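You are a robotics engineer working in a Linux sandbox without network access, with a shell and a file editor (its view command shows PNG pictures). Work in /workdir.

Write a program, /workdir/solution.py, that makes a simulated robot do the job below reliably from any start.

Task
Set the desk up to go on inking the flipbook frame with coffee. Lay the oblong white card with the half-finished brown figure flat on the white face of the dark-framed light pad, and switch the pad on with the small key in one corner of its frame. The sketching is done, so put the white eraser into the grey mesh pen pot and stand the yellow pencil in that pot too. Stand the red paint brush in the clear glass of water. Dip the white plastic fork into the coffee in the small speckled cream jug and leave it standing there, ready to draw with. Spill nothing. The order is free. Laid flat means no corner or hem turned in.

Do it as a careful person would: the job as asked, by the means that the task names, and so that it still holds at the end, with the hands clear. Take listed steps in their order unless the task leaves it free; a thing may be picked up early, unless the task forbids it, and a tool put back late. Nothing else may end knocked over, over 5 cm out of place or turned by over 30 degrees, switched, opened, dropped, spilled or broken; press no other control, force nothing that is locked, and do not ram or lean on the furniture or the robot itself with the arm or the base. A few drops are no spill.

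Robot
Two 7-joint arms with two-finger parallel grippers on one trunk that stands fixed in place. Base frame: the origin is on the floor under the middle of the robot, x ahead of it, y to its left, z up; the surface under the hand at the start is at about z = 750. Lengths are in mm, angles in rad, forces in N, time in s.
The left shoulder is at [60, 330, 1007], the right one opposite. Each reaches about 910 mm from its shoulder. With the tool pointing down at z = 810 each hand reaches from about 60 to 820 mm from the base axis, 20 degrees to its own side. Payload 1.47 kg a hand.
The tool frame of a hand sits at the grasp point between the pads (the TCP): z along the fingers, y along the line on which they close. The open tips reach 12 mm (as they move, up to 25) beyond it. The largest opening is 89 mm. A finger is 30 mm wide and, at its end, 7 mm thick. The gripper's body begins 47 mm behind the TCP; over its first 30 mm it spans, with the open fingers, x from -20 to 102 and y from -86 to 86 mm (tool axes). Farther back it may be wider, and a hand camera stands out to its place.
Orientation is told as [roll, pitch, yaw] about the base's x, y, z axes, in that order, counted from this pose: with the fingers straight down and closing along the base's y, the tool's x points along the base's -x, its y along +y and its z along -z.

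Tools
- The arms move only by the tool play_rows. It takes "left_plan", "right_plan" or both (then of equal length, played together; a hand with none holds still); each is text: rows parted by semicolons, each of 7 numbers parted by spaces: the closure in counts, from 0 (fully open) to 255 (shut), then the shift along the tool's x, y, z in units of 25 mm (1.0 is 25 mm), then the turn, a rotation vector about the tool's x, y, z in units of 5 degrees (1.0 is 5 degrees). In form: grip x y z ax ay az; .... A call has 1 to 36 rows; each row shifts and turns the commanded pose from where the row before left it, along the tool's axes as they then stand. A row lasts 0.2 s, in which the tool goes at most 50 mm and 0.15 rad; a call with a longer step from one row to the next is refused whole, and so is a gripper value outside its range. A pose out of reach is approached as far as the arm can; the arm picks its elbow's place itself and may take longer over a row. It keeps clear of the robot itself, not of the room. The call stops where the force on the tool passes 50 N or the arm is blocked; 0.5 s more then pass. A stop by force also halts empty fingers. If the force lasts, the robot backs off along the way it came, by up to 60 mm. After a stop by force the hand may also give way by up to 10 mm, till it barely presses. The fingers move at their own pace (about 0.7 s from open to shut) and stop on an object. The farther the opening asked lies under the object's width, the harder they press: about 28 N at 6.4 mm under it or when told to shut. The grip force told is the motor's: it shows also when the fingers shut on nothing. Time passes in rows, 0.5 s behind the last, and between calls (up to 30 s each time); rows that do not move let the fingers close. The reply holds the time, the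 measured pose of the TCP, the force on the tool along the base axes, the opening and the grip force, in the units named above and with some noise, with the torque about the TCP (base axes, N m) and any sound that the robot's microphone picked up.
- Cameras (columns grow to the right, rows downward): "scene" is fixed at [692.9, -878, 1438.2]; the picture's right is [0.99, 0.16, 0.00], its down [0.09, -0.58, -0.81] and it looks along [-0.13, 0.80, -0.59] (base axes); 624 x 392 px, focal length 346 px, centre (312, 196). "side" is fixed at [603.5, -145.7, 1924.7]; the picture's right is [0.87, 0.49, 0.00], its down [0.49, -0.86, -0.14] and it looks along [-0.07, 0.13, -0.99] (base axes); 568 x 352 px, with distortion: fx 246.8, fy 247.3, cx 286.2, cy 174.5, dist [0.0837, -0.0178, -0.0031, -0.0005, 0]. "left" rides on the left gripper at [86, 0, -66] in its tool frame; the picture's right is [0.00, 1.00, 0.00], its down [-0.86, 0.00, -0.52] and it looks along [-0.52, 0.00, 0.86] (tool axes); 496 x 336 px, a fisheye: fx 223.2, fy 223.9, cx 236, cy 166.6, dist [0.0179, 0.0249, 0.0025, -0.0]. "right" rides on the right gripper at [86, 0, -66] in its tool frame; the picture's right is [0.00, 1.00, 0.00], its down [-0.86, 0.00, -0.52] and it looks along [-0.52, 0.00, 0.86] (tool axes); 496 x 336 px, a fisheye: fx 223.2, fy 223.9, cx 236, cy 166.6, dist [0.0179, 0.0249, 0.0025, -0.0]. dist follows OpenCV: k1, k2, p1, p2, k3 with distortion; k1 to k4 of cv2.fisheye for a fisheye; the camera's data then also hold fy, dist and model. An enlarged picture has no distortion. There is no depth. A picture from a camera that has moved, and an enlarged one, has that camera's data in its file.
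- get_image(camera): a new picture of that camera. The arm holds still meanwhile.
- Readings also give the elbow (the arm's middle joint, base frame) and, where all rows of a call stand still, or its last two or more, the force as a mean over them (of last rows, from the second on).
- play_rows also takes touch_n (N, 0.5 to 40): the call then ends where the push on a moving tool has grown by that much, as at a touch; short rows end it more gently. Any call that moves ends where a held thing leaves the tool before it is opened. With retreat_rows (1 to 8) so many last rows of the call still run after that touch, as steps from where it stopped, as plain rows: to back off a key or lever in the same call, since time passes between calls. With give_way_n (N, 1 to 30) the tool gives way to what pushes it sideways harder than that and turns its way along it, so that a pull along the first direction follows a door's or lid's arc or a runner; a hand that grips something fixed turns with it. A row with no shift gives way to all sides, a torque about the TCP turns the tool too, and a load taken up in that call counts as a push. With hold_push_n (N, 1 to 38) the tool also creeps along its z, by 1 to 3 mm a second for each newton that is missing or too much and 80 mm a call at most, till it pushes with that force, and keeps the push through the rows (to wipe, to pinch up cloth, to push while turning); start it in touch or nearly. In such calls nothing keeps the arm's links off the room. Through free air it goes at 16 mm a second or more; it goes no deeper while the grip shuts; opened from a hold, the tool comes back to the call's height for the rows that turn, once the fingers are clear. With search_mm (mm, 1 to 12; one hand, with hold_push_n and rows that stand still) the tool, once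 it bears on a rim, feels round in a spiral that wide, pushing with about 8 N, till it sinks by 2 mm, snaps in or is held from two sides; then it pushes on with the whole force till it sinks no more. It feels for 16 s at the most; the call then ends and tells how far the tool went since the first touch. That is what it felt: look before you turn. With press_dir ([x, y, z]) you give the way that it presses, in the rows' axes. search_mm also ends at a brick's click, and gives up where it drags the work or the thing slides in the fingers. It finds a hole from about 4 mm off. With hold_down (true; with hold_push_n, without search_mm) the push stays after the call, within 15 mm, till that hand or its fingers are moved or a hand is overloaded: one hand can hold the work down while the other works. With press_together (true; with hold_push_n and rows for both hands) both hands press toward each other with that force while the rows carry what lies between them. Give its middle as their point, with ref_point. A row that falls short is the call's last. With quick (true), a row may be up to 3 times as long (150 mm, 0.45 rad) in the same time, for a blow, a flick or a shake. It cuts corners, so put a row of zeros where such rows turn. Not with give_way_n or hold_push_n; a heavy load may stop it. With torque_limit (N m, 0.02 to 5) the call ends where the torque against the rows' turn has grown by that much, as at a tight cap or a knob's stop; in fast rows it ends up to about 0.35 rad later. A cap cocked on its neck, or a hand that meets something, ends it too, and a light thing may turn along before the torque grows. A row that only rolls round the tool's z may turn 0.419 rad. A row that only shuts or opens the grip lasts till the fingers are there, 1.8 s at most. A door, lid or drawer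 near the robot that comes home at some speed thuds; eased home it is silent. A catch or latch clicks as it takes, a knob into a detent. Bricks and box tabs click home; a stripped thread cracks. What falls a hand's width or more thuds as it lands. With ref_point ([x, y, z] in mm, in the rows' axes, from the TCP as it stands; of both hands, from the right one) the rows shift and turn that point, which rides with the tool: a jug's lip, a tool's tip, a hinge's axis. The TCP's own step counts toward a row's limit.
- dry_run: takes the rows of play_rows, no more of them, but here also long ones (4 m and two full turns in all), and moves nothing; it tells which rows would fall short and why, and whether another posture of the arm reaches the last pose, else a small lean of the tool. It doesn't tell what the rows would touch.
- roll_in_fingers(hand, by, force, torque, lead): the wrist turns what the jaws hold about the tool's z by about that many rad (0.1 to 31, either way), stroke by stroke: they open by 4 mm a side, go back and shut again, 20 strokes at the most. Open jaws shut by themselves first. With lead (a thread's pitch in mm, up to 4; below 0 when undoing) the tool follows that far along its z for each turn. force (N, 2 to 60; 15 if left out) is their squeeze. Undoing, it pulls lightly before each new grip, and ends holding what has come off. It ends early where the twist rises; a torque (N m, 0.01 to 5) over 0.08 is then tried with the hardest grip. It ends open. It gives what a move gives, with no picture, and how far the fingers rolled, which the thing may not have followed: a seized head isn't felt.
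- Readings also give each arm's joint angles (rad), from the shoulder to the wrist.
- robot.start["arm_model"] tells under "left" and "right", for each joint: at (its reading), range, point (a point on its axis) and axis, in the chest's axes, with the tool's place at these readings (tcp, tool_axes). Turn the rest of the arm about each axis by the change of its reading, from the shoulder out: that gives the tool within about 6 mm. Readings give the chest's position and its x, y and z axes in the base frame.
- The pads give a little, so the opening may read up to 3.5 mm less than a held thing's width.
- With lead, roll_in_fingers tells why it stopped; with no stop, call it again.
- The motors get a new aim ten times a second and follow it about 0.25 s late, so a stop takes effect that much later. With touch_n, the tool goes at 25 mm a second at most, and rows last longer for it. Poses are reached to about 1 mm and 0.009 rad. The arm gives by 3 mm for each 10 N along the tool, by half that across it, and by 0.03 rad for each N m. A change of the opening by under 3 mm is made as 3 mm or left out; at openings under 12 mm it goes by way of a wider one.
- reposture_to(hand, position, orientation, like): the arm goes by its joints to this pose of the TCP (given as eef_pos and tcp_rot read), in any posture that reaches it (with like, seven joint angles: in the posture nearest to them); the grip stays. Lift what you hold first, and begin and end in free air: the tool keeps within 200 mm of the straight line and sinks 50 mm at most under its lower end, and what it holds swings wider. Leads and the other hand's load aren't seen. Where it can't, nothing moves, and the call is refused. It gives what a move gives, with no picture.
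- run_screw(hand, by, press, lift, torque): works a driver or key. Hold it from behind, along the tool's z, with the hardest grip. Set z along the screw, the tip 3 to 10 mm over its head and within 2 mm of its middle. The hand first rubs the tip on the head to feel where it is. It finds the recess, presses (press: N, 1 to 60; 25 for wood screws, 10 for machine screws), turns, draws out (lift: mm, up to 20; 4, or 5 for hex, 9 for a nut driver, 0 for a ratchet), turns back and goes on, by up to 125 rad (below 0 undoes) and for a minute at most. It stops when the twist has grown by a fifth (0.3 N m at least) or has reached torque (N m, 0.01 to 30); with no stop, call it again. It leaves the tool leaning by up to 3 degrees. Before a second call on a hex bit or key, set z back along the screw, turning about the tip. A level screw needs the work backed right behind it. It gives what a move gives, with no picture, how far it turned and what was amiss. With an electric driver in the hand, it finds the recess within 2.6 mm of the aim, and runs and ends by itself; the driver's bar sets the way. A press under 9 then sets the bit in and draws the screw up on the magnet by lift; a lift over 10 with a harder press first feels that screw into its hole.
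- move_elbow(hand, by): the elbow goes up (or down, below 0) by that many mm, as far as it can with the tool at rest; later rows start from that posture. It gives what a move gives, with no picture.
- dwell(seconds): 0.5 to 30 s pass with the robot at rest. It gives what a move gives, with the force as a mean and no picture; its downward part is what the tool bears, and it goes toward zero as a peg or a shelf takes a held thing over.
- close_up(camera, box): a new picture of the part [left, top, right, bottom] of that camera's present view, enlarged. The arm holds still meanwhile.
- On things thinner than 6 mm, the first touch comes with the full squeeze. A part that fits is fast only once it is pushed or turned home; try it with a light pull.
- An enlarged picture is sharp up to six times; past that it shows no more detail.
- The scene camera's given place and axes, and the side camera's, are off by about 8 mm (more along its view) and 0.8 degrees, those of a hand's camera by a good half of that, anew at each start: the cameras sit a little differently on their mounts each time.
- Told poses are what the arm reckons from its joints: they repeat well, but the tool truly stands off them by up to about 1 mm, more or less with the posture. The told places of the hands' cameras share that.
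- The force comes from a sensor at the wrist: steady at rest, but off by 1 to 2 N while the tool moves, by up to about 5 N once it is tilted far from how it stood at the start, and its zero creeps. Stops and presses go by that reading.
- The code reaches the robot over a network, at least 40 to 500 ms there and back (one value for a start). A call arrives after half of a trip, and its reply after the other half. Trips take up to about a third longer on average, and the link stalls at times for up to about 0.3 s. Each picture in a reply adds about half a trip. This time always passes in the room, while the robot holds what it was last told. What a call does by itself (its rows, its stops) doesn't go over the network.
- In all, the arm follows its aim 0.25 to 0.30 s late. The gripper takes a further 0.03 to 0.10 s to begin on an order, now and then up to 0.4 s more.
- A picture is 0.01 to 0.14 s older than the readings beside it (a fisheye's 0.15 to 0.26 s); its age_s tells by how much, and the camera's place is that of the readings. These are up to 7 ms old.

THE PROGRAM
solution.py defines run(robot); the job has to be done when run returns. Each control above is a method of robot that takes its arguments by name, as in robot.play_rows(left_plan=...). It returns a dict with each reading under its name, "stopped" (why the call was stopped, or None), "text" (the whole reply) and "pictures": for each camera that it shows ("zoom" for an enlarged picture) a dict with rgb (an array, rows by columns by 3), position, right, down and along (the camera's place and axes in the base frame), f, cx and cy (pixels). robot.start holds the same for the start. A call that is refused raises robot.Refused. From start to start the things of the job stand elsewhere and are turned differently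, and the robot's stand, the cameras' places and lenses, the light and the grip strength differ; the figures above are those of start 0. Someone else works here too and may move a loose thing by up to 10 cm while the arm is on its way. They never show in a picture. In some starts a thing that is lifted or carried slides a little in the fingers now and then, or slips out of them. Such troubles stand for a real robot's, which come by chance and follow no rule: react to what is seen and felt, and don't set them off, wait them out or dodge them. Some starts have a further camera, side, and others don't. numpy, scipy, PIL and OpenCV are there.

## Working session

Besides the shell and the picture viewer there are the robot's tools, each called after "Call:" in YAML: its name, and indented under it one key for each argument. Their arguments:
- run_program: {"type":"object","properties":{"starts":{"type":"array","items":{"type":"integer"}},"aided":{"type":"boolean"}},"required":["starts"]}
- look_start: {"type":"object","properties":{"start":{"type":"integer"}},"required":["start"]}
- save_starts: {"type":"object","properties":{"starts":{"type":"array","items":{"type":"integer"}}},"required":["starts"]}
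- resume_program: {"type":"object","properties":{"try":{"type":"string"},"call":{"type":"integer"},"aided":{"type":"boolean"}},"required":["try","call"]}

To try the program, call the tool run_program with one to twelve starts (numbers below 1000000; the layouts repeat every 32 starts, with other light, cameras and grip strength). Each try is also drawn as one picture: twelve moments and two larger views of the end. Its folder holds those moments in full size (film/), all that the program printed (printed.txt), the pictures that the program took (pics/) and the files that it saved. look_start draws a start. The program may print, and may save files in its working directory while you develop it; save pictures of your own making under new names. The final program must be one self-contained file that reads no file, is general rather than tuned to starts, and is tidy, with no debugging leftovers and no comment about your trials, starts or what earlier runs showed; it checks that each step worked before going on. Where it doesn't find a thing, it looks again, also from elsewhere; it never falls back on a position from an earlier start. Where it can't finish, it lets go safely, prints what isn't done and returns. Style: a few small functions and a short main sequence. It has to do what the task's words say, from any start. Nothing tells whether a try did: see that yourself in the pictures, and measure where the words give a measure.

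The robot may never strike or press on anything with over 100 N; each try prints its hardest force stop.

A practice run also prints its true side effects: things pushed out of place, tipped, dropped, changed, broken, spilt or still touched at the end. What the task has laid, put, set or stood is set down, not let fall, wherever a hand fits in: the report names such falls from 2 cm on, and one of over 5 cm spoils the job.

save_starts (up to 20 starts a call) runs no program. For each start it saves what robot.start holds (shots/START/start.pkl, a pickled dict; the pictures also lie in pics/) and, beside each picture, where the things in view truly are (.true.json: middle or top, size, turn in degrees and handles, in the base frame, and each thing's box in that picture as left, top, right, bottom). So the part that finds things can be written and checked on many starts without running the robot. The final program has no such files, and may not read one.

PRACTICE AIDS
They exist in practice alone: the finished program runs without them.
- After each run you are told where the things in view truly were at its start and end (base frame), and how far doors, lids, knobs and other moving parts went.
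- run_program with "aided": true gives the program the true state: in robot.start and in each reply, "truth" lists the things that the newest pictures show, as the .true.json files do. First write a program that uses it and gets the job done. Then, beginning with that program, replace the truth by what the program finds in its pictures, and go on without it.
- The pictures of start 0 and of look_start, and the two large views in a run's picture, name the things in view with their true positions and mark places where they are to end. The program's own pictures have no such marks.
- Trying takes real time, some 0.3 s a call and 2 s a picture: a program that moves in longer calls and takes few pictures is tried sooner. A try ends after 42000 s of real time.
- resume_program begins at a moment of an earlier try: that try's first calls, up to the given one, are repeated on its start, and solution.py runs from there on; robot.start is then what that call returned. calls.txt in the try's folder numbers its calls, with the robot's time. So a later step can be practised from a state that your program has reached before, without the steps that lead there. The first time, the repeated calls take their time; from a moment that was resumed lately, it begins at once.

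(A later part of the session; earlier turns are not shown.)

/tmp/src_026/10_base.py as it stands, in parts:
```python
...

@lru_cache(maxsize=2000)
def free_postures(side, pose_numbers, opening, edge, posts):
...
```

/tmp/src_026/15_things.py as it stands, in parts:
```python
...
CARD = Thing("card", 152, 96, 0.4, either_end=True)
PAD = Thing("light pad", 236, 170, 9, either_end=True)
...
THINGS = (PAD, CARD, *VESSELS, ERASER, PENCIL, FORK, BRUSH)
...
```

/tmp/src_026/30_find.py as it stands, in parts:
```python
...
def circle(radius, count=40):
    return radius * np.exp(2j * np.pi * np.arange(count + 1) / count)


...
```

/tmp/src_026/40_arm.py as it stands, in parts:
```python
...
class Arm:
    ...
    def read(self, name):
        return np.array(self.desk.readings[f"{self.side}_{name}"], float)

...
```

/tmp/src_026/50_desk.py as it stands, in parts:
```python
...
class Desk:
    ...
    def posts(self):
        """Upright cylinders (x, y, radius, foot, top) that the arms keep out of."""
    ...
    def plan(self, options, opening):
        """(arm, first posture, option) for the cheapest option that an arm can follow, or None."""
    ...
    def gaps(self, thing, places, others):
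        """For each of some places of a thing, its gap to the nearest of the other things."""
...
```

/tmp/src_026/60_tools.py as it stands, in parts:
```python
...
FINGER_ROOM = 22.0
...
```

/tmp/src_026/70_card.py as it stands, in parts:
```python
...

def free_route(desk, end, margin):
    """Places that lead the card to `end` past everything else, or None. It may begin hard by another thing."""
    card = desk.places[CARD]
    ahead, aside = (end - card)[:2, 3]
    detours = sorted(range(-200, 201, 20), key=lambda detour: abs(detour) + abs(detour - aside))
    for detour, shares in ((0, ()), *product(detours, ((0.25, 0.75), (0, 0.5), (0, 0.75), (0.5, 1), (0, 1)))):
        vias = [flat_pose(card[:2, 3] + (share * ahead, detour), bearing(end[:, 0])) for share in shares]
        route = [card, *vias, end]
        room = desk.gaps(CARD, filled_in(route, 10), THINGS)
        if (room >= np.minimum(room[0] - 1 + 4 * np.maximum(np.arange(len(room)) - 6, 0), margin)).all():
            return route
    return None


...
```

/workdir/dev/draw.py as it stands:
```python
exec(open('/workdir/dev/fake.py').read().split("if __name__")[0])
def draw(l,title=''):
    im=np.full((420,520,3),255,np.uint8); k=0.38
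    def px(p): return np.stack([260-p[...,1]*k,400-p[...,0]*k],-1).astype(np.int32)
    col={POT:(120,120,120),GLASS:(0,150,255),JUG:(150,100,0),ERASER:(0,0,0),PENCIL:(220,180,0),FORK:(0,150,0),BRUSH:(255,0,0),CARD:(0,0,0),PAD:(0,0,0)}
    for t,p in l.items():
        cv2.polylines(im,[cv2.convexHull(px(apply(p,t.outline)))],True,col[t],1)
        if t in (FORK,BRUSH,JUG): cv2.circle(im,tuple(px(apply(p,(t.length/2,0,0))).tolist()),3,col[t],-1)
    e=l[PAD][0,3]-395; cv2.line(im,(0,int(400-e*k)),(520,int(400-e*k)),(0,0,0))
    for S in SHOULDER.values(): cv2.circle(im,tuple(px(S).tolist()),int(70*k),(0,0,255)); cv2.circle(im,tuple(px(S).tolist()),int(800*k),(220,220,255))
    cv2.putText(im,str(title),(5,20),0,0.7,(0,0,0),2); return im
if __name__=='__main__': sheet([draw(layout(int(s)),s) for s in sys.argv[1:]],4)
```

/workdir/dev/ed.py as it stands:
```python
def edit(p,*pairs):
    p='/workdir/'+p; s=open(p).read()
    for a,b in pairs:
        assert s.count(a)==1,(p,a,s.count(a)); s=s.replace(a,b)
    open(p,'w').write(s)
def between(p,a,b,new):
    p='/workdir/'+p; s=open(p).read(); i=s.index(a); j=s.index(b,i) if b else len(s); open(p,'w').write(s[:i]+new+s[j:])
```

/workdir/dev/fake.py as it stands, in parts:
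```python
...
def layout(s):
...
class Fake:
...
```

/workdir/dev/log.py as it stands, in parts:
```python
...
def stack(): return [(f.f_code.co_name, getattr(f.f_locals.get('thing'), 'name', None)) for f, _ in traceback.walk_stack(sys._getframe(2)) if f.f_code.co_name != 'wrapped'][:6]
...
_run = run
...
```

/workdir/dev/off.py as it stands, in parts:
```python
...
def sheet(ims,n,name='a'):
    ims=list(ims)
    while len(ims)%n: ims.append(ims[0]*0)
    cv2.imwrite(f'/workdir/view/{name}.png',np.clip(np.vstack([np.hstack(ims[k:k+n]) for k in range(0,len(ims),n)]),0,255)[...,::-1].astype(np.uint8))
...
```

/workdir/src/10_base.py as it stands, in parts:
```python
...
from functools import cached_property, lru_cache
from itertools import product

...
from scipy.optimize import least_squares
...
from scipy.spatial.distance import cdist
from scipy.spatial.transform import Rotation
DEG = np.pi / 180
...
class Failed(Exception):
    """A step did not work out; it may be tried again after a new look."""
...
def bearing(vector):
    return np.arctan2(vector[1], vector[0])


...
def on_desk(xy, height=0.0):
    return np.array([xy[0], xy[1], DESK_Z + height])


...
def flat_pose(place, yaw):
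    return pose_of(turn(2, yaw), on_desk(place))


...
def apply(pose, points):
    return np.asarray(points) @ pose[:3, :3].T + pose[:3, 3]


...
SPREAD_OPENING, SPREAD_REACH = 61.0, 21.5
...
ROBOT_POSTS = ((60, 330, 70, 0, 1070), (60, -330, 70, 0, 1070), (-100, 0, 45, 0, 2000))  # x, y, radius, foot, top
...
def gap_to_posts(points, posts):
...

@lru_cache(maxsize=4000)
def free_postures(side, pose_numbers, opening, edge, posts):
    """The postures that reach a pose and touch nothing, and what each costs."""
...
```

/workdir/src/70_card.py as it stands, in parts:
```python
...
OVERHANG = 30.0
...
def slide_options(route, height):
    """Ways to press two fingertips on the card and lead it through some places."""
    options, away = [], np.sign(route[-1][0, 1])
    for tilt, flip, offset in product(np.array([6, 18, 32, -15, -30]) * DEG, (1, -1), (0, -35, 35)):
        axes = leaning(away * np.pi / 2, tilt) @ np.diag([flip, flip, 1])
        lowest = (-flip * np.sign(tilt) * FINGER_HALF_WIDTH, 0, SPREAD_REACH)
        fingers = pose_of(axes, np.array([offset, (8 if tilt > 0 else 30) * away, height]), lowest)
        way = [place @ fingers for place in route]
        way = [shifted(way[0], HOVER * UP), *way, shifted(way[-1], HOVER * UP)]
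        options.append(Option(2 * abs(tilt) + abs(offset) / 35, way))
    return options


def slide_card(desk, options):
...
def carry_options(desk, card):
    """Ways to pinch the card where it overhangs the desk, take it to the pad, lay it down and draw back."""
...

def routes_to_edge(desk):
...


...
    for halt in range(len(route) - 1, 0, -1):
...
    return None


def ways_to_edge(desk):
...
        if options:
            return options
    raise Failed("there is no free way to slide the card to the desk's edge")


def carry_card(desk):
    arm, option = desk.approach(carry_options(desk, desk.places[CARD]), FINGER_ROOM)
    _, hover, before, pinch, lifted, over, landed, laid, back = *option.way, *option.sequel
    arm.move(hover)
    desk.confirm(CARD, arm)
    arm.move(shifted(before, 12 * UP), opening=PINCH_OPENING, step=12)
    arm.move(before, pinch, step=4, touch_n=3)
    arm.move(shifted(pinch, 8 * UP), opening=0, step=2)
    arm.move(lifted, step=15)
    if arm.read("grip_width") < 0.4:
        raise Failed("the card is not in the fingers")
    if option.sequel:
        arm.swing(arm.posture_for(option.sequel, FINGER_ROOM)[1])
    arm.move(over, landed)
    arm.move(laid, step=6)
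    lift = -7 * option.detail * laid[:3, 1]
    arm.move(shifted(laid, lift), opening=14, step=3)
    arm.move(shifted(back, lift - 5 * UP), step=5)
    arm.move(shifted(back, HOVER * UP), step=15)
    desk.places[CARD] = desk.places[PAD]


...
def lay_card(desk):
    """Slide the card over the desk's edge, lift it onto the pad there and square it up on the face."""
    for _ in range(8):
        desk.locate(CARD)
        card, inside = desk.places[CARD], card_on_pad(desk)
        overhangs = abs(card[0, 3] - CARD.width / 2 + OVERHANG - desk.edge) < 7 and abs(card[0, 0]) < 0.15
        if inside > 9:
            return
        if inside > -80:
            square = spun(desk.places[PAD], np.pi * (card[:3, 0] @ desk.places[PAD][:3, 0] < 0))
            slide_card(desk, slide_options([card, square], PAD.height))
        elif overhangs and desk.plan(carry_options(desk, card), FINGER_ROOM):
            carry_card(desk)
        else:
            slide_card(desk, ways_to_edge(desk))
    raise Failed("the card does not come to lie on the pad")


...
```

View /workdir/view/a.png

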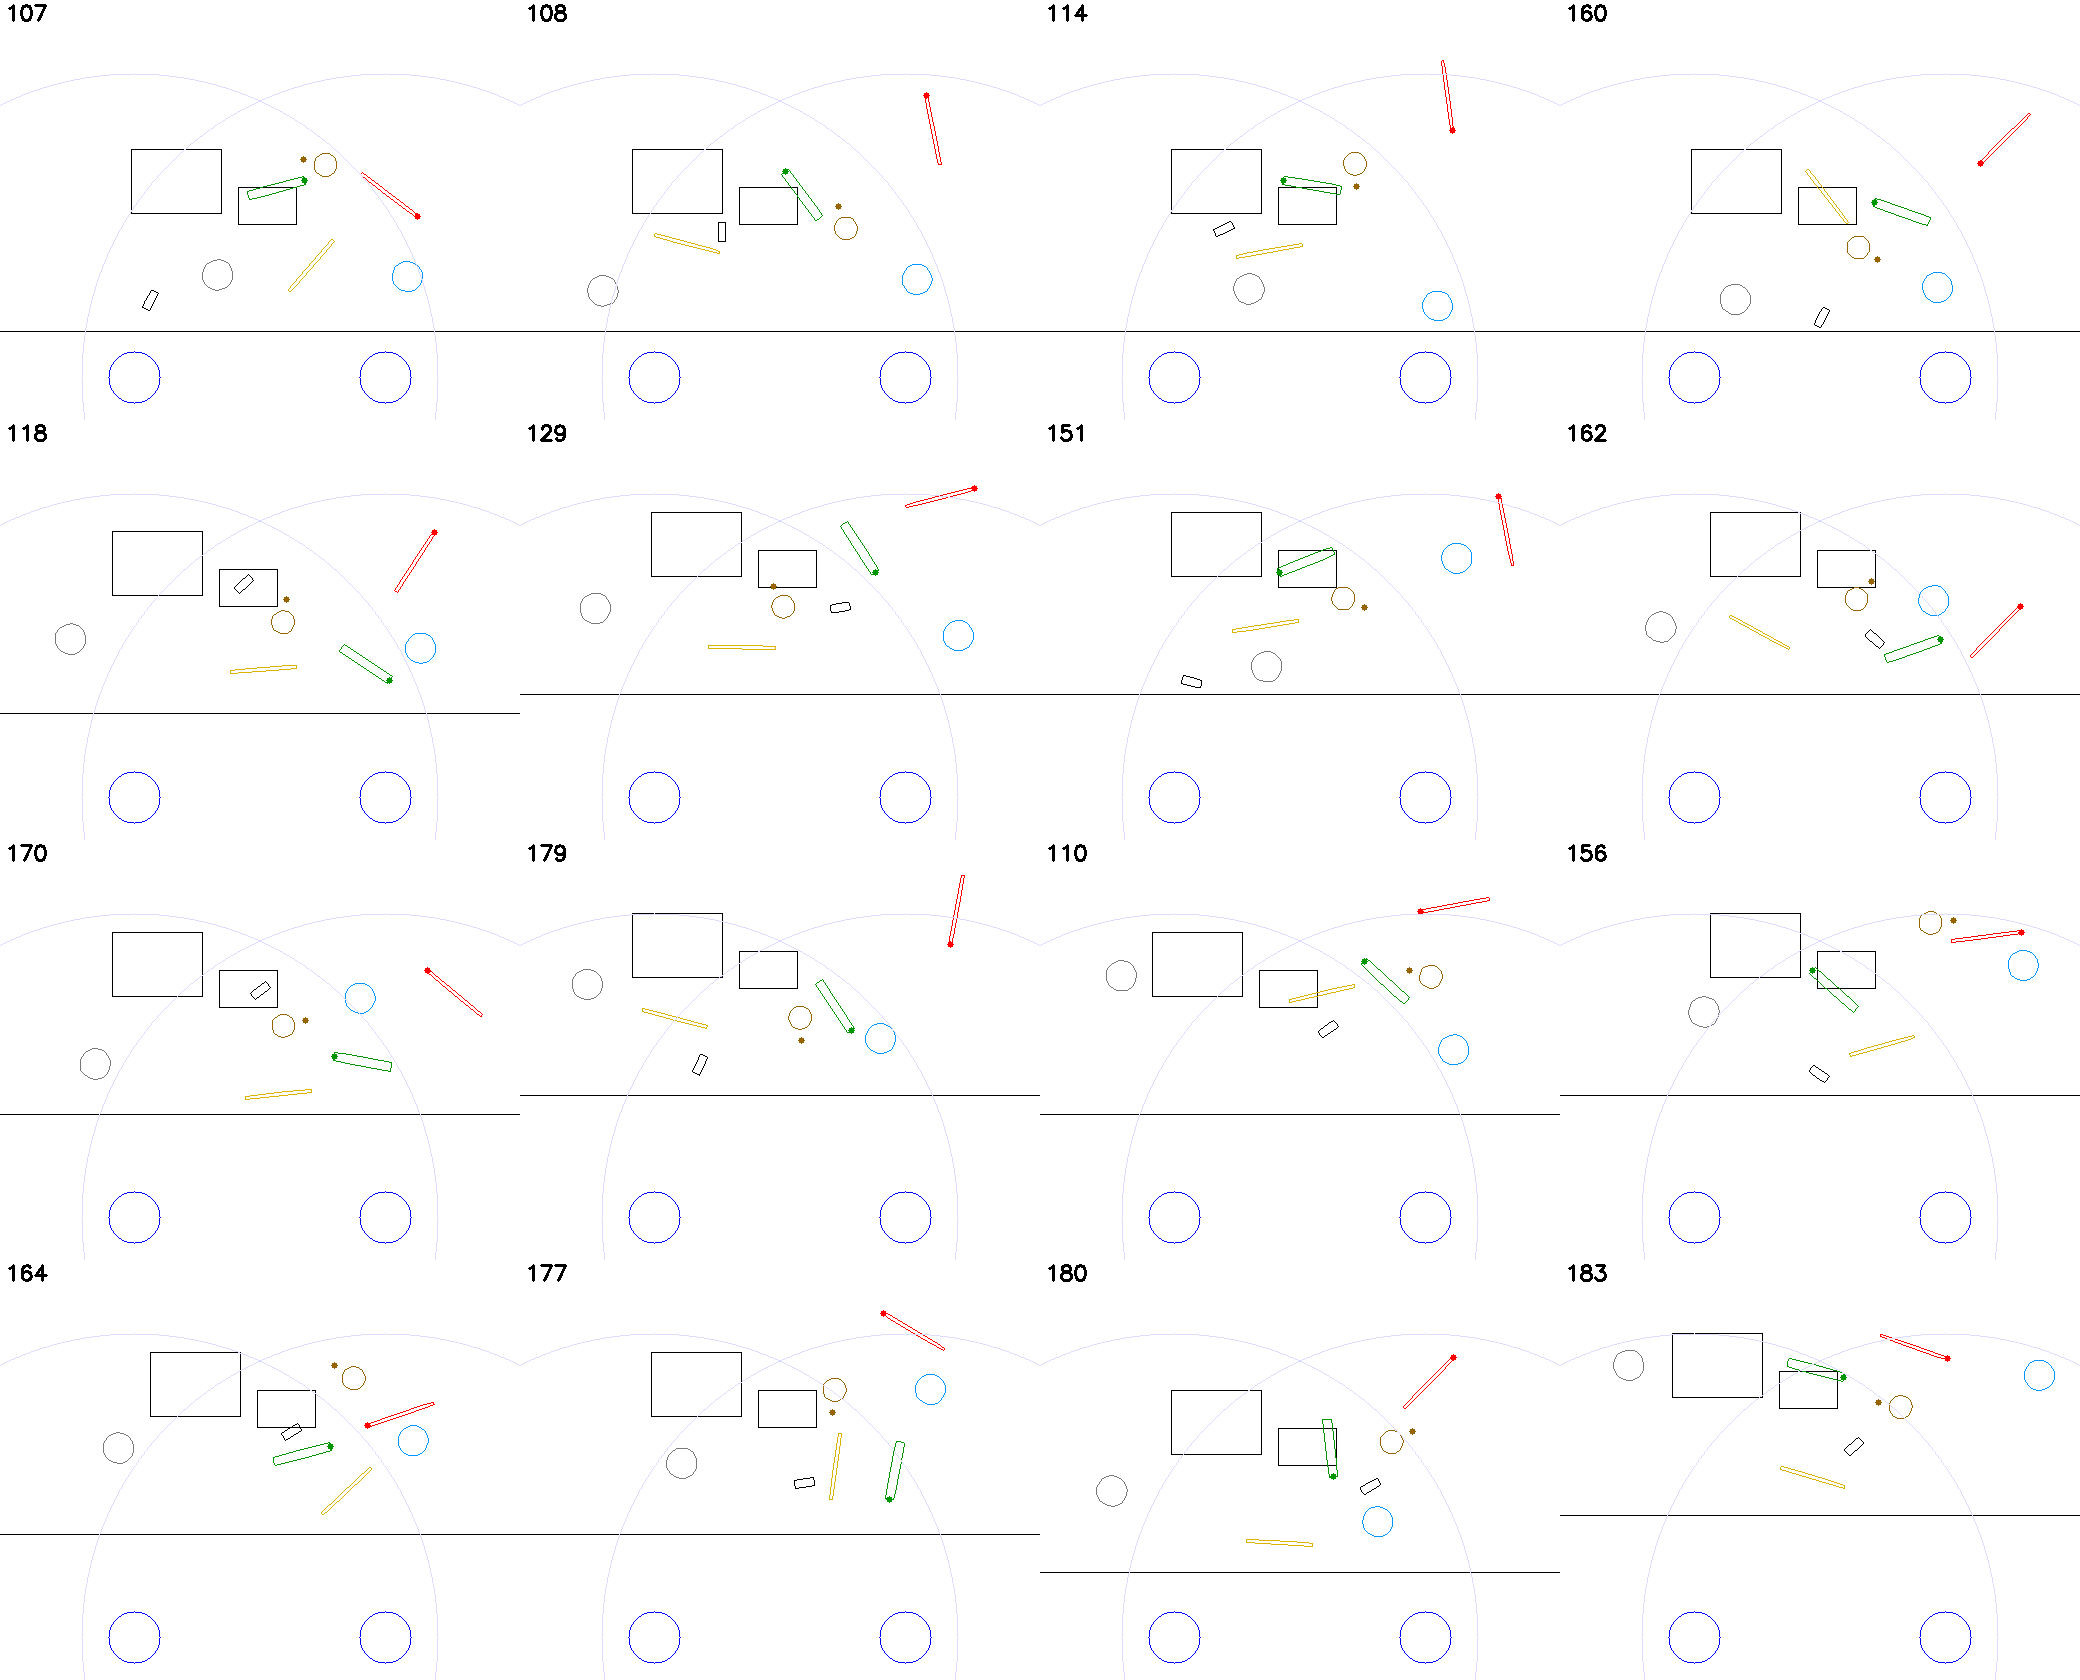

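```bash
cd /workdir && cp -r src /tmp/src_026 && python - <<'EOF'
exec(open('/workdir/dev/ed.py').read())
s=open('src/70_card.py').read()
if 'def routes_to_edge' not in s:
    a=s.index("def free_route"); b=s.index("def carry_card")
    s=s[:a]+'''def routes_to_edge(desk):
    """Rows of places that lead the card past everything else until it overhangs the desk, the best first."""
    card, pad_y, lever = desk.places[CARD], desk.places[PAD][1, 3], 80
    front = desk.edge + CARD.width / 2 - OVERHANG
    lattice = product(range(0, 401, 25), range(-915, 390, 25), np.linspace(-np.pi, 0, 11) * lever)
    nodes = np.array([(*card[:2, 3], (bearing(card[:, 0]) % np.pi - np.pi) * lever)]
                     + [(front + x, pad_y + y, arc) for x, y, arc in lattice if x < 160 or y > -700])  # off the napkin
    room = np.minimum(desk.gaps(CARD, [flat_pose(node, node[2] / lever) for node in nodes], THINGS),
                      gap_to_posts(nodes * [1, 1, 0] + on_desk((0, 0), 140), ROBOT_POSTS + desk.posts()) - 50)
    tree, toll = KDTree(nodes), 1 + (np.maximum(45 - room, 0) / 15) ** 3
    links = tree.sparse_distance_matrix(tree, 45, output_type="coo_matrix").multiply(toll)
    cost, before = dijkstra(links.tocsr(), indices=0, return_predecessors=True)
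    ends = (nodes[:, 0] == front) & np.isclose(nodes[:, 2], -np.pi / 2 * lever) & (room > 10)
    for end in sorted(np.flatnonzero(ends), key=cost.item):
        trail = [end]
        while trail[0] > 0:
            trail.insert(0, before[trail[0]])
        if trail[0] == 0 and (room[trail] >= np.minimum(room[0] + 6 * np.arange(len(trail)) - 20, 9)).all():
            bends = ndimage.gaussian_filter1d(nodes[trail], 0.8, axis=0)[2:-1:2]
            yield [flat_pose(node, node[2] / lever) for node in (nodes[0], *bends, nodes[end])]


def first_leg(desk, route, legs=3):
    """Ways to slide the card as far along a route as one go gets, if the rest can be done in the other goes."""
    for halt in range(len(route) - 1, 0, -1):
        options = slide_options(route[:halt + 1], 0)
        if desk.plan(options, SPREAD_OPENING):
            return (halt == len(route) - 1 or legs > 1 and first_leg(desk, route[halt:], legs - 1)) and options
    return None


def ways_to_edge(desk):
    """Ways to slide the card toward a place at the desk's edge where it can be pinched."""
    for route in routes_to_edge(desk):
        options = desk.plan(carry_options(desk, route[-1]), FINGER_ROOM) and first_leg(desk, route)
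        if options:
            return options
    raise Failed("there is no free way to slide the card to the desk's edge")


'''+s[b:]
    open('src/70_card.py','w').write(s)
    edit('src/10_base.py',("from scipy.spatial.distance","from scipy.sparse.csgraph import dijkstra\nfrom scipy.spatial import KDTree\nfrom scipy.spatial.distance"),("maxsize=2000","maxsize=4000"))
EOF
export OMP_NUM_THREADS=1 OPENBLAS_NUM_THREADS=1; python dev/fake.py 107,108,114,160,118,14,22,18 > /tmp/g1.txt 2>&1 & python dev/fake.py 129,151,162,170,179,0,13,134,143,189,191,197,204 > /tmp/g2.txt 2>&1 ; wait; cat /tmp/g1.txt /tmp/g2.txt | cut -c1-200
```

```text
Not done: laying the card on the pad (there is no free way to slide the card to the desk's edge).
107 [510. -20.] calls 145 rad 85 cpu 15 ["F:['attempt', 'work_through', 'run', 'trial']there is no free way to slide  x2"]
108 [510.  30.] calls 146 rad 82 cpu 11 []
114 [510. -20.] calls 198 rad 97 cpu 18 ['bring brush x1']
160 [510. -20.] calls 170 rad 103 cpu 11 ['bring brush x1']
118 [610.  30.] calls 137 rad 75 cpu 10 []
14 [510.  30.] calls 146 rad 79 cpu 10 []
22 [510. -70.] calls 181 rad 104 cpu 15 ['bring brush x2', 'rake_ brush x1']
18 [660. -70.] calls 168 rad 88 cpu 9 ['bring brush x1']
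129 [660. -20.] calls 171 rad 90 cpu 10 ['bring eraser x1', 'bring fork x1', 'bring brush x1', 'rake_ brush x1']
151 [660. -20.] calls 140 rad 77 cpu 7 []
162 [660. -70.] calls 146 rad 79 cpu 9 []
170 [660.  30.] calls 131 rad 78 cpu 9 []
179 [710.  30.] calls 152 rad 77 cpu 10 ['bring fork x1', 'bring brush x1']
0 [660. -20.] calls 158 rad 69 cpu 10 ['bring brush x1']
Not done: laying the card on the pad (there is no free way to slide the card to the desk's edge).
13 [610. -20.] calls 148 rad 83 cpu 45 ['lift_ pen pot x1', 'bring fork x1', "F:['attempt', 'work_through', 'run', 'trial']there is no free way to slide  x2"]
Not done: putting the brush into the glass (no arm can get there).
Not done: putting the fork into the jug (no arm can get there).
134 [660.  30.] calls 104 rad 58 cpu 5 ['bring brush x2', 'rake_ brush x2', "F:['bring_within_reach', 'stow', 'attempt', 'work_through']no arm can get there x4", 'bring fork x2', 'rake_ fork x2']
Not done: putting the brush into the glass (no arm can get there).
143 [710. -20.] calls 121 rad 72 cpu 6 ['bring brush x2', 'rake_ brush x2', "F:['bring_within_reach', 'stow', 'attempt', 'work_through']no arm can get there x2"]
189 [610. -20.] calls 141 rad 77 cpu 8 []
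191 [510.  30.] calls 167 rad 96 cpu 12 ['bring brush x1']
Not done: putting the brush into the glass (no arm can get there).
197 [710.  30.] calls 118 rad 59 cpu 5 ['bring brush x2', 'rake_ brush x2', "F:['bring_within_reach', 'stow', 'attempt', 'work_through']no arm can get there x2"]
204 [660. -20.] calls 146 rad 76 cpu 9 ['bring brush x1']
```

```bash
cd /workdir && cat > dev/t_card.py <<'EOF'
exec(open('/workdir/dev/draw.py').read().split("if __name__==")[0])
class Stop(Exception): pass
def lay_card(d): raise Stop(d)
ims=[]
for s in map(int,sys.argv[1:]):
    try: _run(Fake(layout(s)))
    except Stop as e: d=e.args[0]
    im=draw({t:p for t,p in d.places.items() if t not in d.stowed},s); px=lambda p:np.stack([260-p[...,1]*.38,400-p[...,0]*.38],-1).astype(np.int32)
    for x,y,r,*_ in d.posts(): cv2.circle(im,tuple(px(np.array([x,y])).tolist()),int(r*.38),(255,0,255))
    R=list(routes_to_edge(d)); n=0; print(s,len(R),'routes; start room',d.gaps(CARD,[d.places[CARD]],THINGS))
    for route in R:
        if d.plan(carry_options(d,route[-1]),22):
            ok=[int(any(len(free_postures(a.side,tuple(o.way[1].flat),61,d.edge,d.posts())[0]) for a in d.arms for o in slide_options([p],0))) for p in route]
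            print(' end',route[-1][:2,3],'room',d.gaps(CARD,route,THINGS).round(),'hand',ok,bool(first_leg(d,route)))
            if not n:
                for p in route: cv2.polylines(im,[cv2.convexHull(px(apply(p,CARD.outline)))],True,(0,160,0),1)
            n+=1
            if n>2: break
    ims.append(im)
sheet(ims,min(4,len(ims)))
EOF
python dev/t_card.py 13 107 14 160 118 129 162 4
```

```text
13 42 routes; start room [10.4]
 end [298.   5.] room [10. 41. 45. 33. 32. 38. 55. 93. 92.] hand [1, 1, 1, 1, 1, 1, 1, 1, 1] False
 end [298.  30.] room [ 10.  41.  45.  33.  32.  38.  55.  99. 117.] hand [1, 1, 1, 1, 1, 1, 1, 1, 1] False
 end [298. -20.] room [10. 41. 45. 33. 32. 38. 55. 87. 68.] hand [1, 1, 1, 1, 1, 1, 1, 1, 1] False
107 32 routes; start room [37.3]
 end [ 198. -545.] room [ 37.  70.  92. 127.  75.  38.  38.  29.  34.  39.  46.  74.] hand [1, 1, 1, 1, 1, 1, 1, 1, 1, 1, 1, 1] False
 end [ 198. -570.] room [ 37.  70.  92. 127.  75.  38.  38.  29.  34.  39.  46.  73.  93.] hand [1, 1, 1, 1, 1, 1, 1, 1, 1, 1, 1, 1, 1] False
 end [ 198. -595.] room [ 37.  70.  92. 127.  75.  38.  38.  29.  34.  39.  46.  74. 114.] hand [1, 1, 1, 1, 1, 1, 1, 1, 1, 1, 1, 1, 1] False
14 53 routes; start room [46.]
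 end [198. 530.] room [ 46.  45.  49.  94.  73.  47.  47.  47.  47.  47.  54.  86. 118.] hand [1, 1, 1, 1, 1, 1, 1, 1, 1, 1, 1, 1, 1] False
 end [ 198. -545.] room [ 46.  96.  62.  58.  52.  59.  72.  56.  86. 111. 112. 137. 162.] hand [1, 1, 1, 1, 1, 1, 1, 1, 1, 1, 1, 1, 1] True
 end [198. 555.] room [ 46.  45.  49.  94.  73.  47.  47.  47.  47.  47.  54.  83. 136.] hand [1, 1, 1, 1, 1, 1, 1, 1, 1, 1, 1, 1, 1] False
160 43 routes; start room [0.9]
 end [ 198. -545.] room [  1.  38.  39.  39.  40.  60.  89. 114.  64.  40.  45.  46.  71. 128.] hand [1, 1, 1, 1, 1, 1, 1, 1, 1, 1, 1, 1, 1, 1] True
 end [ 198. -570.] room [  1.  38.  39.  39.  40.  60.  89. 114.  64.  40.  45.  52.  95. 152.] hand [1, 1, 1, 1, 1, 1, 1, 1, 1, 1, 1, 1, 1, 1] True
 end [ 198. -595.] room [  1.  38.  39.  39.  40.  60.  89. 114.  64.  40.  45.  71. 120. 176.] hand [1, 1, 1, 1, 1, 1, 1, 1, 1, 1, 1, 1, 1, 1] True
118 53 routes; start room [-15.7]
 end [ 298. -195.] room [-16.  38.  45.  45.  45.  38.  46.  48.  48.  51.  62.  83. 124.] hand [1, 1, 1, 1, 1, 1, 1, 1, 1, 1, 1, 1, 1] True
 end [ 298. -170.] room [-16.  38.  45.  45.  45.  38.  46.  48.  48.  51.  63.  89. 117.] hand [1, 1, 1, 1, 1, 1, 1, 1, 1, 1, 1, 1, 1] True
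 end [ 298. -145.] room [-16.  38.  45.  45.  45.  38.  46.  48.  48.  51.  66.  77. 114.] hand [1, 1, 1, 1, 1, 1, 1, 1, 1, 1, 1, 1, 1] True
129 53 routes; start room [-8.7]
 end [ 348. -195.] room [ -9.  47.  54.  47.  51.  50.  50.  51.  68. 100. 139.] hand [1, 1, 1, 1, 1, 1, 1, 1, 1, 1, 1] True
 end [ 348. -170.] room [ -9.  47.  54.  47.  51.  50.  50.  51.  68.  99. 126.] hand [1, 1, 1, 1, 1, 1, 1, 1, 1, 1, 1] True
 end [ 348. -145.] room [ -9.  47.  54.  47.  51.  50.  50.  51.  68.  95. 116.] hand [1, 1, 1, 1, 1, 1, 1, 1, 1, 1, 1] True
162 53 routes; start room [-27.9]
 end [ 348. -470.] room [-28.  33.  59.  61.  80.  83.  83.  60.  44.  54.  55.  55.  70. 102. 142. 165.] hand [1, 1, 1, 1, 1, 1, 1, 1, 1, 1, 1, 1, 1, 1, 1, 1] True
 end [ 348. -495.] room [-28.  33.  59.  61.  80.  83.  83.  60.  44.  54.  55.  55.  70. 102. 146. 177.] hand [1, 1, 1, 1, 1, 1, 1, 1, 1, 1, 1, 1, 1, 1, 1, 1] True
 end [ 348. -520.] room [-28.  33.  59.  61.  80.  83.  83.  60.  44.  54.  55.  55.  70. 103. 156. 192.] hand [1, 1, 1, 1, 1, 1, 1, 1, 1, 1, 1, 1, 1, 1, 1, 1] True
4 53 routes; start room [-9.8]
 end [398. -20.] room [-10.  46.  64. 105. 151. 199. 248.] hand [1, 1, 1, 1, 1, 1, 1] True
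 end [398. -45.] room [-10.  46.  64. 105. 151. 199. 254.] hand [1, 1, 1, 1, 1, 1, 1] True
 end [398.   5.] room [-10.  46.  64. 105. 151. 199. 245.] hand [1, 1, 1, 1, 1, 1, 1] True
```

View /workdir/view/a.png

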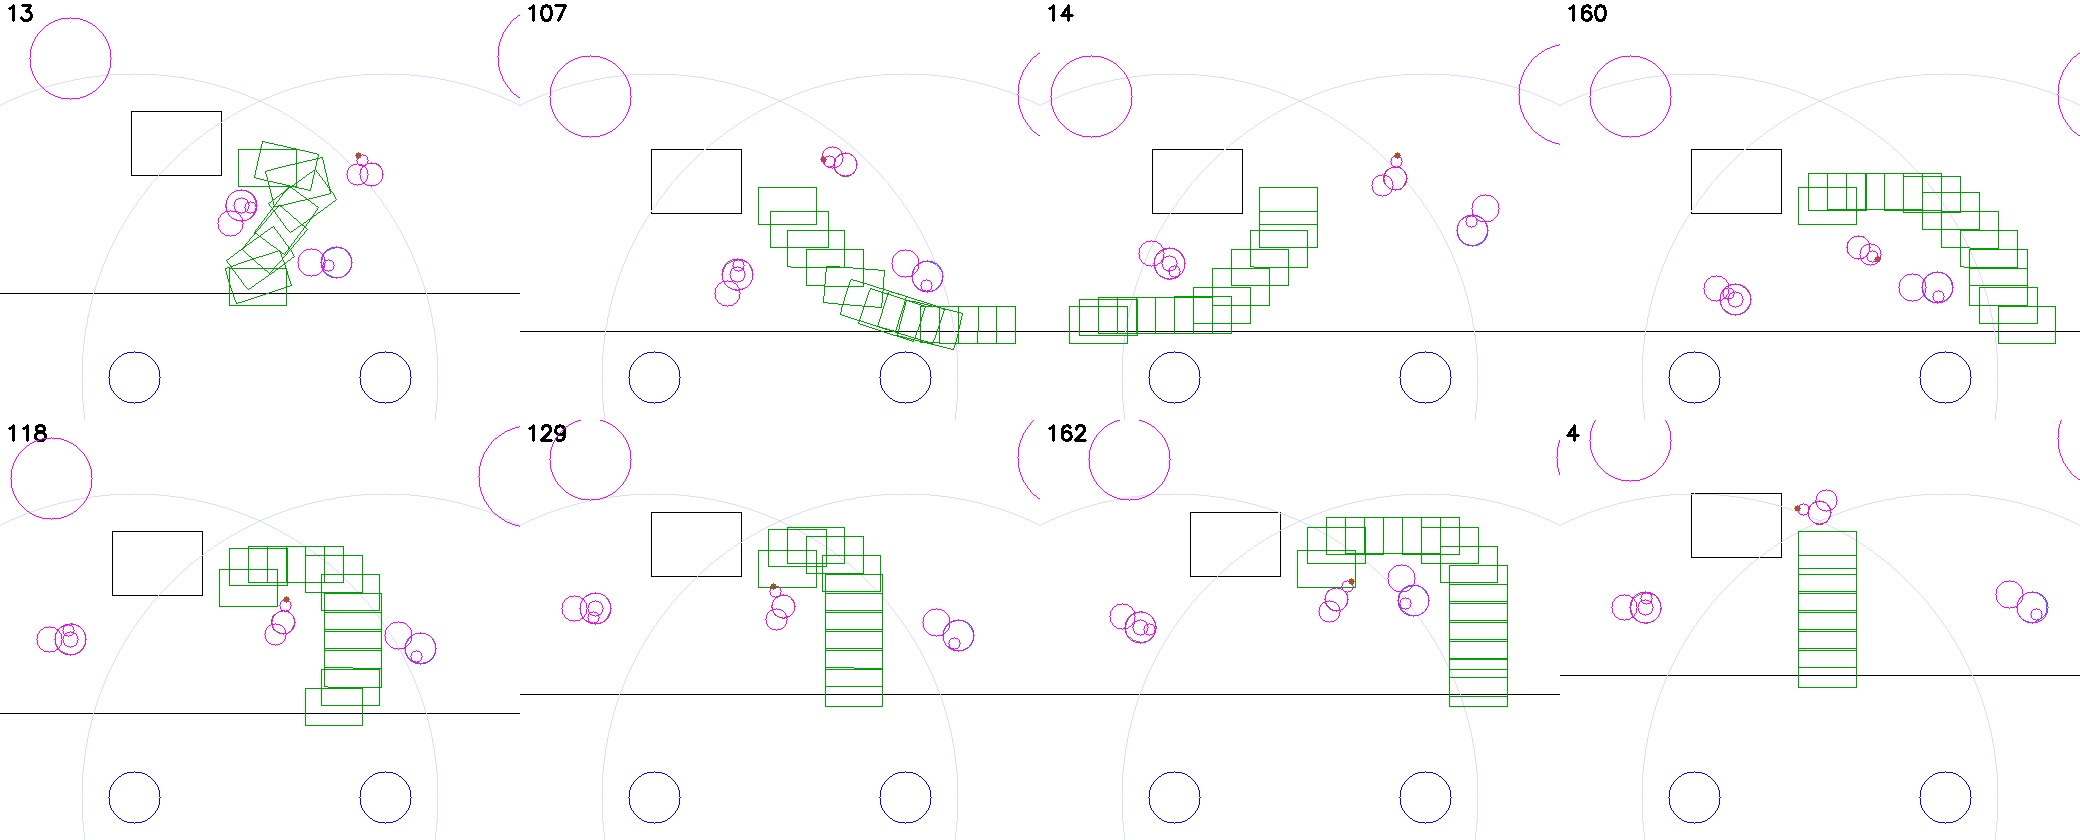

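```bash
cd /workdir && python - <<'EOF'
exec(open('/workdir/dev/ed.py').read())
s=open('src/70_card.py').read()
a=s.index("def routes_to_edge"); b=s.index("def carry_card")
s=s[:a]+'''def cheap_trails(nodes, toll, ends, will_do):
    """Trails over neighbouring nodes from the first to an end that will do. Each shuns those before it."""
    tree = KDTree(nodes)
    links = tree.sparse_distance_matrix(tree, 45, output_type="coo_matrix")
    for _ in range(10):
        cost, before = dijkstra(links.multiply(toll).tocsr(), indices=0, return_predecessors=True)
        ends = list(dropwhile(lambda end: not will_do(end), sorted(ends, key=cost.item)))
        if not ends or np.isinf(cost[ends[0]]):
            return
        trail = ends[:1]
        while trail[0]:
            trail.insert(0, before[trail[0]])
        yield trail
        toll = toll * (1 + (cdist(nodes[:, :2], nodes[trail, :2]).min(1) < 40))


def routes_to_edge(desk):
    """Rows of places that lead the card past everything else to where it overhangs the desk and can be pinched."""
    card, pad_y, front = desk.places[CARD], desk.places[PAD][1, 3], desk.edge + CARD.width / 2 - OVERHANG
    lattice = [(front + x, pad_y + y, arc)  # the card's turn counts as the arc that its ends make
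               for x, y, arc in product(range(0, 401, 25), range(-915, 390, 25), range(-125, 126, 25))
               if abs(arc) <= x and (x < 160 or y > -700)]  # square at the edge, and off the napkin
    nodes = np.array([(*card[:2, 3], (bearing(card[:, 0]) % np.pi - np.pi / 2) * CARD.length / 2), *lattice])

    def place(node):
        return flat_pose(node, node[2] / (CARD.length / 2) - np.pi / 2)

    room = np.minimum(desk.gaps(CARD, [place(node) for node in nodes], THINGS),
                      gap_to_posts(nodes * [1, 1, 0] + on_desk((0, 0), 140), ROBOT_POSTS + desk.posts()) - 50)
    toll = 1 + (np.maximum(45 - room, 0) / 15) ** 3 + (nodes[:, 0] == front)
    ends = np.flatnonzero((nodes[:, 0] == front) & (room > 10))
    for trail in cheap_trails(nodes, toll, ends, lambda end: can_carry(desk, place(nodes[end]))):
        if (room[trail] >= np.minimum(room[0] + 6 * np.arange(len(trail)) - 15, 9)).all():
            bends = ndimage.gaussian_filter1d(nodes[trail], 0.8, axis=0)[2:-1:2]
            yield [place(node) for node in (nodes[0], *bends, nodes[trail[-1]])]


def first_leg(desk, route, legs=3):
    """Ways to slide the card as far along a route as one go gets, if the other goes can do the rest."""
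    for halt in range(len(route) - 1, 0, -1):
        options = slide_options(route[:halt + 1], 0)
        if desk.plan(options, SPREAD_OPENING):
            return (halt == len(route) - 1 or legs > 1 and first_leg(desk, route[halt:], legs - 1)) and options
    return None


def slide_toward_edge(desk):
    for route in routes_to_edge(desk):
        options = first_leg(desk, route)
        if options:
            return slide_card(desk, options)
    raise Failed("there is no free way to slide the card to the desk's edge")


'''+s[b:]
s=s.replace('''def cheap_trails(''','''def can_carry(desk, card):
    return bool(desk.plan(carry_options(desk, card), FINGER_ROOM))


def cheap_trails(''').replace("slide_card(desk, ways_to_edge(desk))","slide_toward_edge(desk)").replace("elif overhangs and desk.plan(carry_options(desk, card), FINGER_ROOM):","elif overhangs and can_carry(desk, card):")
s=s.replace("options, away = [], np.sign(route[-1][0, 1])","options, away = [], 1 if route[-1][0, 1] > 0 else -1")
open('src/70_card.py','w').write(s)
EOF
export OMP_NUM_THREADS=1 OPENBLAS_NUM_THREADS=1; sed -i 's/if n>2: break/if first_leg(d,route): break/; s/if not n:/if first_leg(d,route):/' dev/t_card.py;  python dev/t_card.py 13 107 14 22 | cut -c1-150,190-
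```

```text
Traceback (most recent call last):
  File "/workdir/dev/t_card.py", line 10, in <module>
    R=list(routes_to_edge(d)); n=0; print(s,len(R),'routes; start room',d.gaps(CARD,[d.places[CARD]],THINGS))
  File "<string>", line 1336, in routes_to_edge
  File "<string>", line 1311, in cheap_trails
NameError: name 'dropwhile' is not defined
```

```bash
cd /workdir && sed -i 's/from itertools import product/from itertools import dropwhile, product/' src/10_base.py; export OMP_NUM_THREADS=1 OPENBLAS_NUM_THREADS=1; sed -i "s/,'hand',ok,/,/" dev/t_card.py; time python dev/t_card.py 13 107 14 22
```

```text
13 5 routes; start room [10.4]
 end [298.   5.] room [10. 42. 45. 33. 34. 37. 57. 94. 92.] False
 end [298.  55.] room [ 10.  42.  45.  33.  34.  37.  53. 100. 126.] False
 end [298. -20.] room [10. 52. 93. 50. 49. 51. 34. 37. 57. 75. 68.] False
 end [298. 105.] room [ 10.  52.  93.  50.  49.  51.  34.  37.  50.  77. 103. 126.] False
 end [298. -20.] room [10. 32. 47. 29. 36. 46. 38. 37. 54. 75. 68.] False
107 4 routes; start room [37.3]
 end [ 198. -545.] room [ 37.  70.  92. 127.  75.  39.  39.  28.  39.  38.  38.  74.] False
 end [ 198. -545.] room [ 37.  36.  47.  56. 103. 110.  75.  47.  32.  35.  40.  37.  45.  74.] False
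 end [ 198. -545.] room [ 37.  31.  54.  44.  49.  97. 136.  94.  59.  39.  28.  39.  38.  38.  74.] False
 end [ 198. -545.] room [ 37.  31.  47.  56. 102.  89.  56.  41.  31.  35.  40.  37.  45.  74.] False
14 10 routes; start room [46.]
 end [198. 530.] room [ 46.  45.  49.  94.  73.  47.  47.  47.  47.  47.  54.  86. 118.] False
 end [ 198. -545.] room [ 46.  96.  62.  58.  52.  59.  72.  56.  80.  87.  93. 136. 162.] True
22 10 routes; start room [46.]
 end [ 198. -545.] room [ 46.  70.  84.  92.  52.  43.  59.  60.  60.  60.  76. 109. 163.] True
real	1m4.071s
user	1m3.769s
sys	0m0.292s
```

```bash
cd /workdir && python - <<'EOF'
exec(open('/workdir/dev/ed.py').read())
s=open('src/70_card.py').read()
a=s.index("    toll = 1 + (np.maximum(45"); b=s.index("def first_leg")
s=s[:a]+'''    free = room > np.minimum(room[0] - 3, np.linalg.norm(nodes - nodes[0], axis=1) - 60).clip(None, 10)
    nodes, room = nodes[free], room[free]
    toll = 1 + (np.maximum(45 - room, 0) / 15) ** 3 + (nodes[:, 0] == front)
    ends = np.flatnonzero((nodes[:, 0] == front) & (room > 10))
    for trail in cheap_trails(nodes, toll, ends, lambda end: can_carry(desk, place(nodes[end]))):
        bends = ndimage.gaussian_filter1d(trail, 0.8, axis=0)[2:-1:2]
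        yield [place(node) for node in (trail[0], *bends, trail[-1])]


'''+s[b:]
s=s.replace("free = room > np.minimum(room[0] - 3, np.linalg.norm(nodes - nodes[0], axis=1) - 60).clip(None, 10)","free = room > np.where(np.linalg.norm(nodes - nodes[0], axis=1) < 70, min(room[0] - 3, 10), 10)")
s=s.replace("yield trail\n","yield nodes[trail]\n").replace("np.flatnonzero((nodes[:, 0] == front) & (room > 10))","np.flatnonzero(nodes[:, 0] == front)")
s=s.replace("toll = toll * (1 + (cdist(nodes[:, :2], nodes[trail, :2]).min(1) < 40))","toll = toll * (1 + (cdist(nodes[:, :2], nodes[trail[len(trail) // 3:], :2]).min(1) < 60))")
open('src/70_card.py','w').write(s)
EOF
export OMP_NUM_THREADS=1 OPENBLAS_NUM_THREADS=1; time python dev/t_card.py 13 107 118 162
```

```text
13 10 routes; start room [10.4]
 end [298.   5.] room [10. 42. 45. 33. 34. 37. 57. 94. 92.] False
 end [298.   5.] room [10. 35. 48. 47. 33. 32. 44. 82. 92.] False
 end [298.  80.] room [ 10.  36.  68.  43.  43.  49.  32.  43.  61. 104. 126.] False
 end [298.  80.] room [ 10.  52.  89.  53.  39.  49.  38.  37.  50.  84. 126.] False
 end [298. -20.] room [10. 50. 84. 68. 43. 43. 49. 32. 43. 75. 68.] False
 end [298. -20.] room [ 10.  58. 108.  69.  43.  43.  49.  32.  43.  75.  68.] False
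 end [298. -20.] room [10. 50. 90. 86. 53. 39. 49. 38. 37. 54. 87. 68.] False
 end [298.  80.] room [ 10.  41.  89.  86.  53.  39.  49.  38.  37.  49.  55. 126.] False
 end [298. -20.] room [10. 41. 65. 96. 86. 53. 39. 49. 38. 37. 54. 87. 68.] False
 end [298. -20.] room [10. 34. 47. 95. 86. 53. 39. 49. 38. 37. 54. 87. 68.] False
107 10 routes; start room [37.3]
 end [ 198. -545.] room [ 37.  70.  92. 127.  75.  39.  39.  28.  39.  38.  38.  74.] False
 end [ 198. -545.] room [ 37.  67.  61.  66.  92. 126.  93.  59.  39.  28.  39.  38.  38.  74.] False
 end [ 198. -620.] room [ 37.  70.  89. 122.  66.  39.  39.  28.  39.  38.  44.  50.  92. 136.] False
 end [ 198. -620.] room [ 37.  67.  58.  54.  90. 126.  93.  59.  39.  28.  39.  38.  44.  50.  92. 136.] False
 end [ 198. -695.] room [ 37.  63.  94. 107.  62.  41.  41.  32.  35.  40.  38.  47.  60. 105. 158. 197. 205.] False
 end [ 198. -620.] room [ 37.  67.  58.  54.  90. 126.  93.  59.  39.  28.  39.  38.  44.  50.  92. 136.] False
 end [ 198. -695.] room [ 37.  70.  89. 122.  66.  41.  41.  32.  35.  40.  36.  41.  39.  62. 111. 157. 197. 205.] False
 end [ 198. -545.] room [ 37.  70.  89. 122.  66.  41.  41.  32.  35.  40.  38.  53.  74.] False
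 end [ 198. -620.] room [ 37.  67.  43.  40.  40.  53. 108. 136.  95.  59.  39.  28.  39.  38.  44.  67.  97. 136.] False
 end [ 198. -695.] room [ 37.  67.  43.  40.  40.  53. 108. 136.  95.  59.  39.  28.  39.  38.  38.  34.  44.  87. 132. 184. 205.] False
118 10 routes; start room [-15.7]
 end [ 298. -195.] room [-16.  38.  45.  45.  45.  38.  46.  48.  48.  51.  63.  90. 124.] True
162 10 routes; start room [-27.9]
 end [ 348. -470.] room [-28.  33.  59.  61.  80.  83.  83.  60.  44.  54.  55.  55.  70. 102. 142. 165.] True
real	1m9.970s
user	1m9.660s
sys	0m0.220s
```

View /workdir/view/a.png

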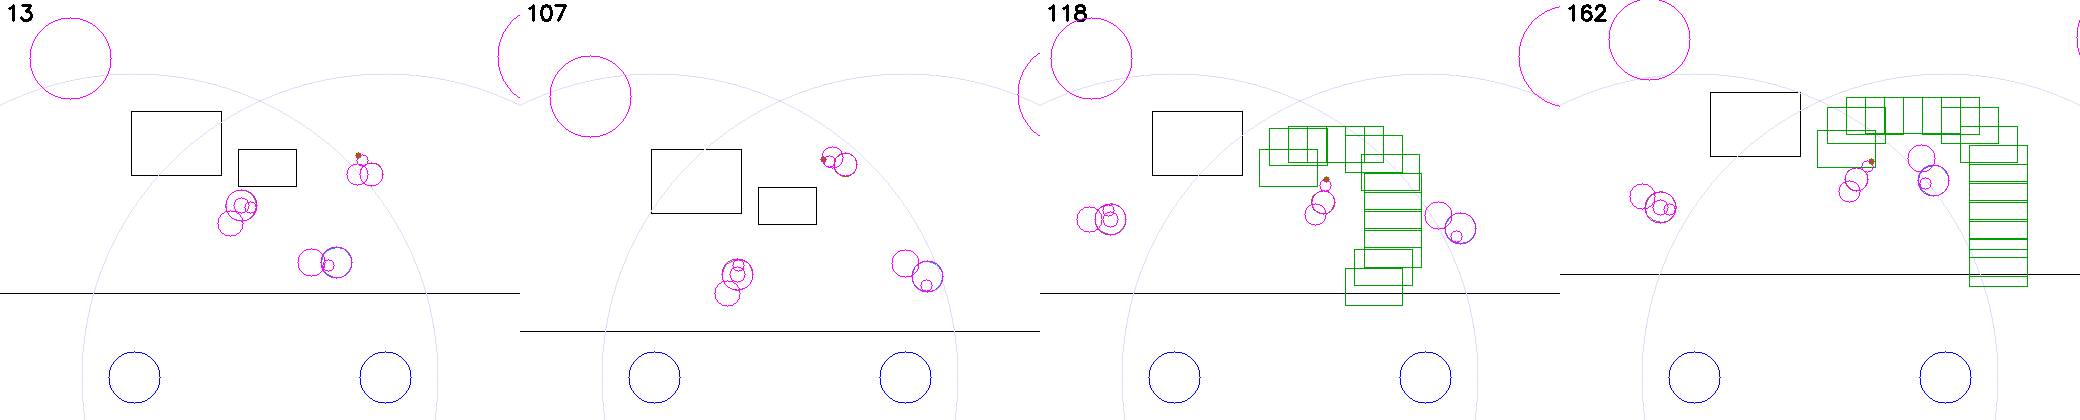

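```bash
cd /workdir && python - <<'EOF'
exec(open('/workdir/dev/ed.py').read())
edit('src/70_card.py',("(x < 160 or y > -700)]","np.hypot(x - 320, y + 870) > 165]"))
EOF
export OMP_NUM_THREADS=1 OPENBLAS_NUM_THREADS=1; python dev/t_card.py 107 | tail -2; python - <<'EOF'
exec(open('/workdir/dev/draw.py').read().split("if __name__==")[0])
class Stop(Exception): pass
def lay_card(d): raise Stop(d)
try: _run(Fake(layout(13)))
except Stop as e: d=e.args[0]
print([y for y in range(-700,600,25) if can_carry(d,flat_pose((298,y),-np.pi/2))])
route=next(routes_to_edge(d))
print([(*p[:2,3].round().tolist(),round(bearing(p[:,0])/DEG)) for p in route])
for o in slide_options(route,0):
    print(round(o.penalty,2),[''.join(str(min(9,(len(free_postures(a.side,tuple(p.flat),61,d.edge,d.posts())[0])+9)//10)) for p in o.way) for a in d.arms],end=' ')
EOF
```

```text
107 10 routes; start room [37.3]
 end [ 198. -570.] room [37. 40. 38. 38. 45. 56. 57. 82. 66. 55. 50. 47. 66. 80. 93.] True
[-200, -175, -150, -125, -100, -75, -50, -25, 0, 25, 50, 75, 100, 125, 150, 175, 200, 475, 500, 525, 550, 575]
[(610.0, -20.0, -90), (616.0, -69.0, -103), (573.0, -101.0, -76), (523.0, -113.0, -52), (473.0, -71.0, -34), (423.0, -39.0, -38), (373.0, -2.0, -57), (324.0, 5.0, -85), (298.0, 5.0, -90)]
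0.21 ['77677000999', '87899000999'] 1.21 ['87678000099', '77899000099'] 1.21 ['66666000999', '88899000999'] 0.21 ['55477909999', '65799909999'] 1.21 ['60478099999', '50799099999'] 1.21 ['66566809999', '56799909999'] 0.63 ['93875000999', '99999000999'] 1.63 ['90385000999', '90999000999'] 1.63 ['88765600999', '99999900999'] 0.63 ['70575609999', '70999909999'] 1.63 ['00085099999', '00099099999'] 1.63 ['77665500999', '99999900999'] 1.12 ['90630009999', '90999009999'] 2.12 ['90700009999', '90900009999'] 2.12 ['92021300999', '99999900999'] 1.12 ['00730009999', '00999009999'] 2.12 ['00000009999', '00000009999'] 2.12 ['92021300999', '99999900999'] 0.52 ['00006000099', '44579000099'] 1.52 ['34057000090', '00469000090'] 1.52 ['00006000990', '55679000990'] 0.52 ['00006000999', '44557000999'] 1.52 ['30057000999', '00447000999'] 1.52 ['00006800990', '43557700990'] 1.05 ['00005000099', '00007000099'] 2.05 ['00000000000', '00000000000'] 2.05 ['00004000990', '00006000980'] 1.05 ['00005000099', '00005000089'] 2.05 ['00000000009', '00000000009'] 2.05 ['00004000990', '00005000860'] 
```

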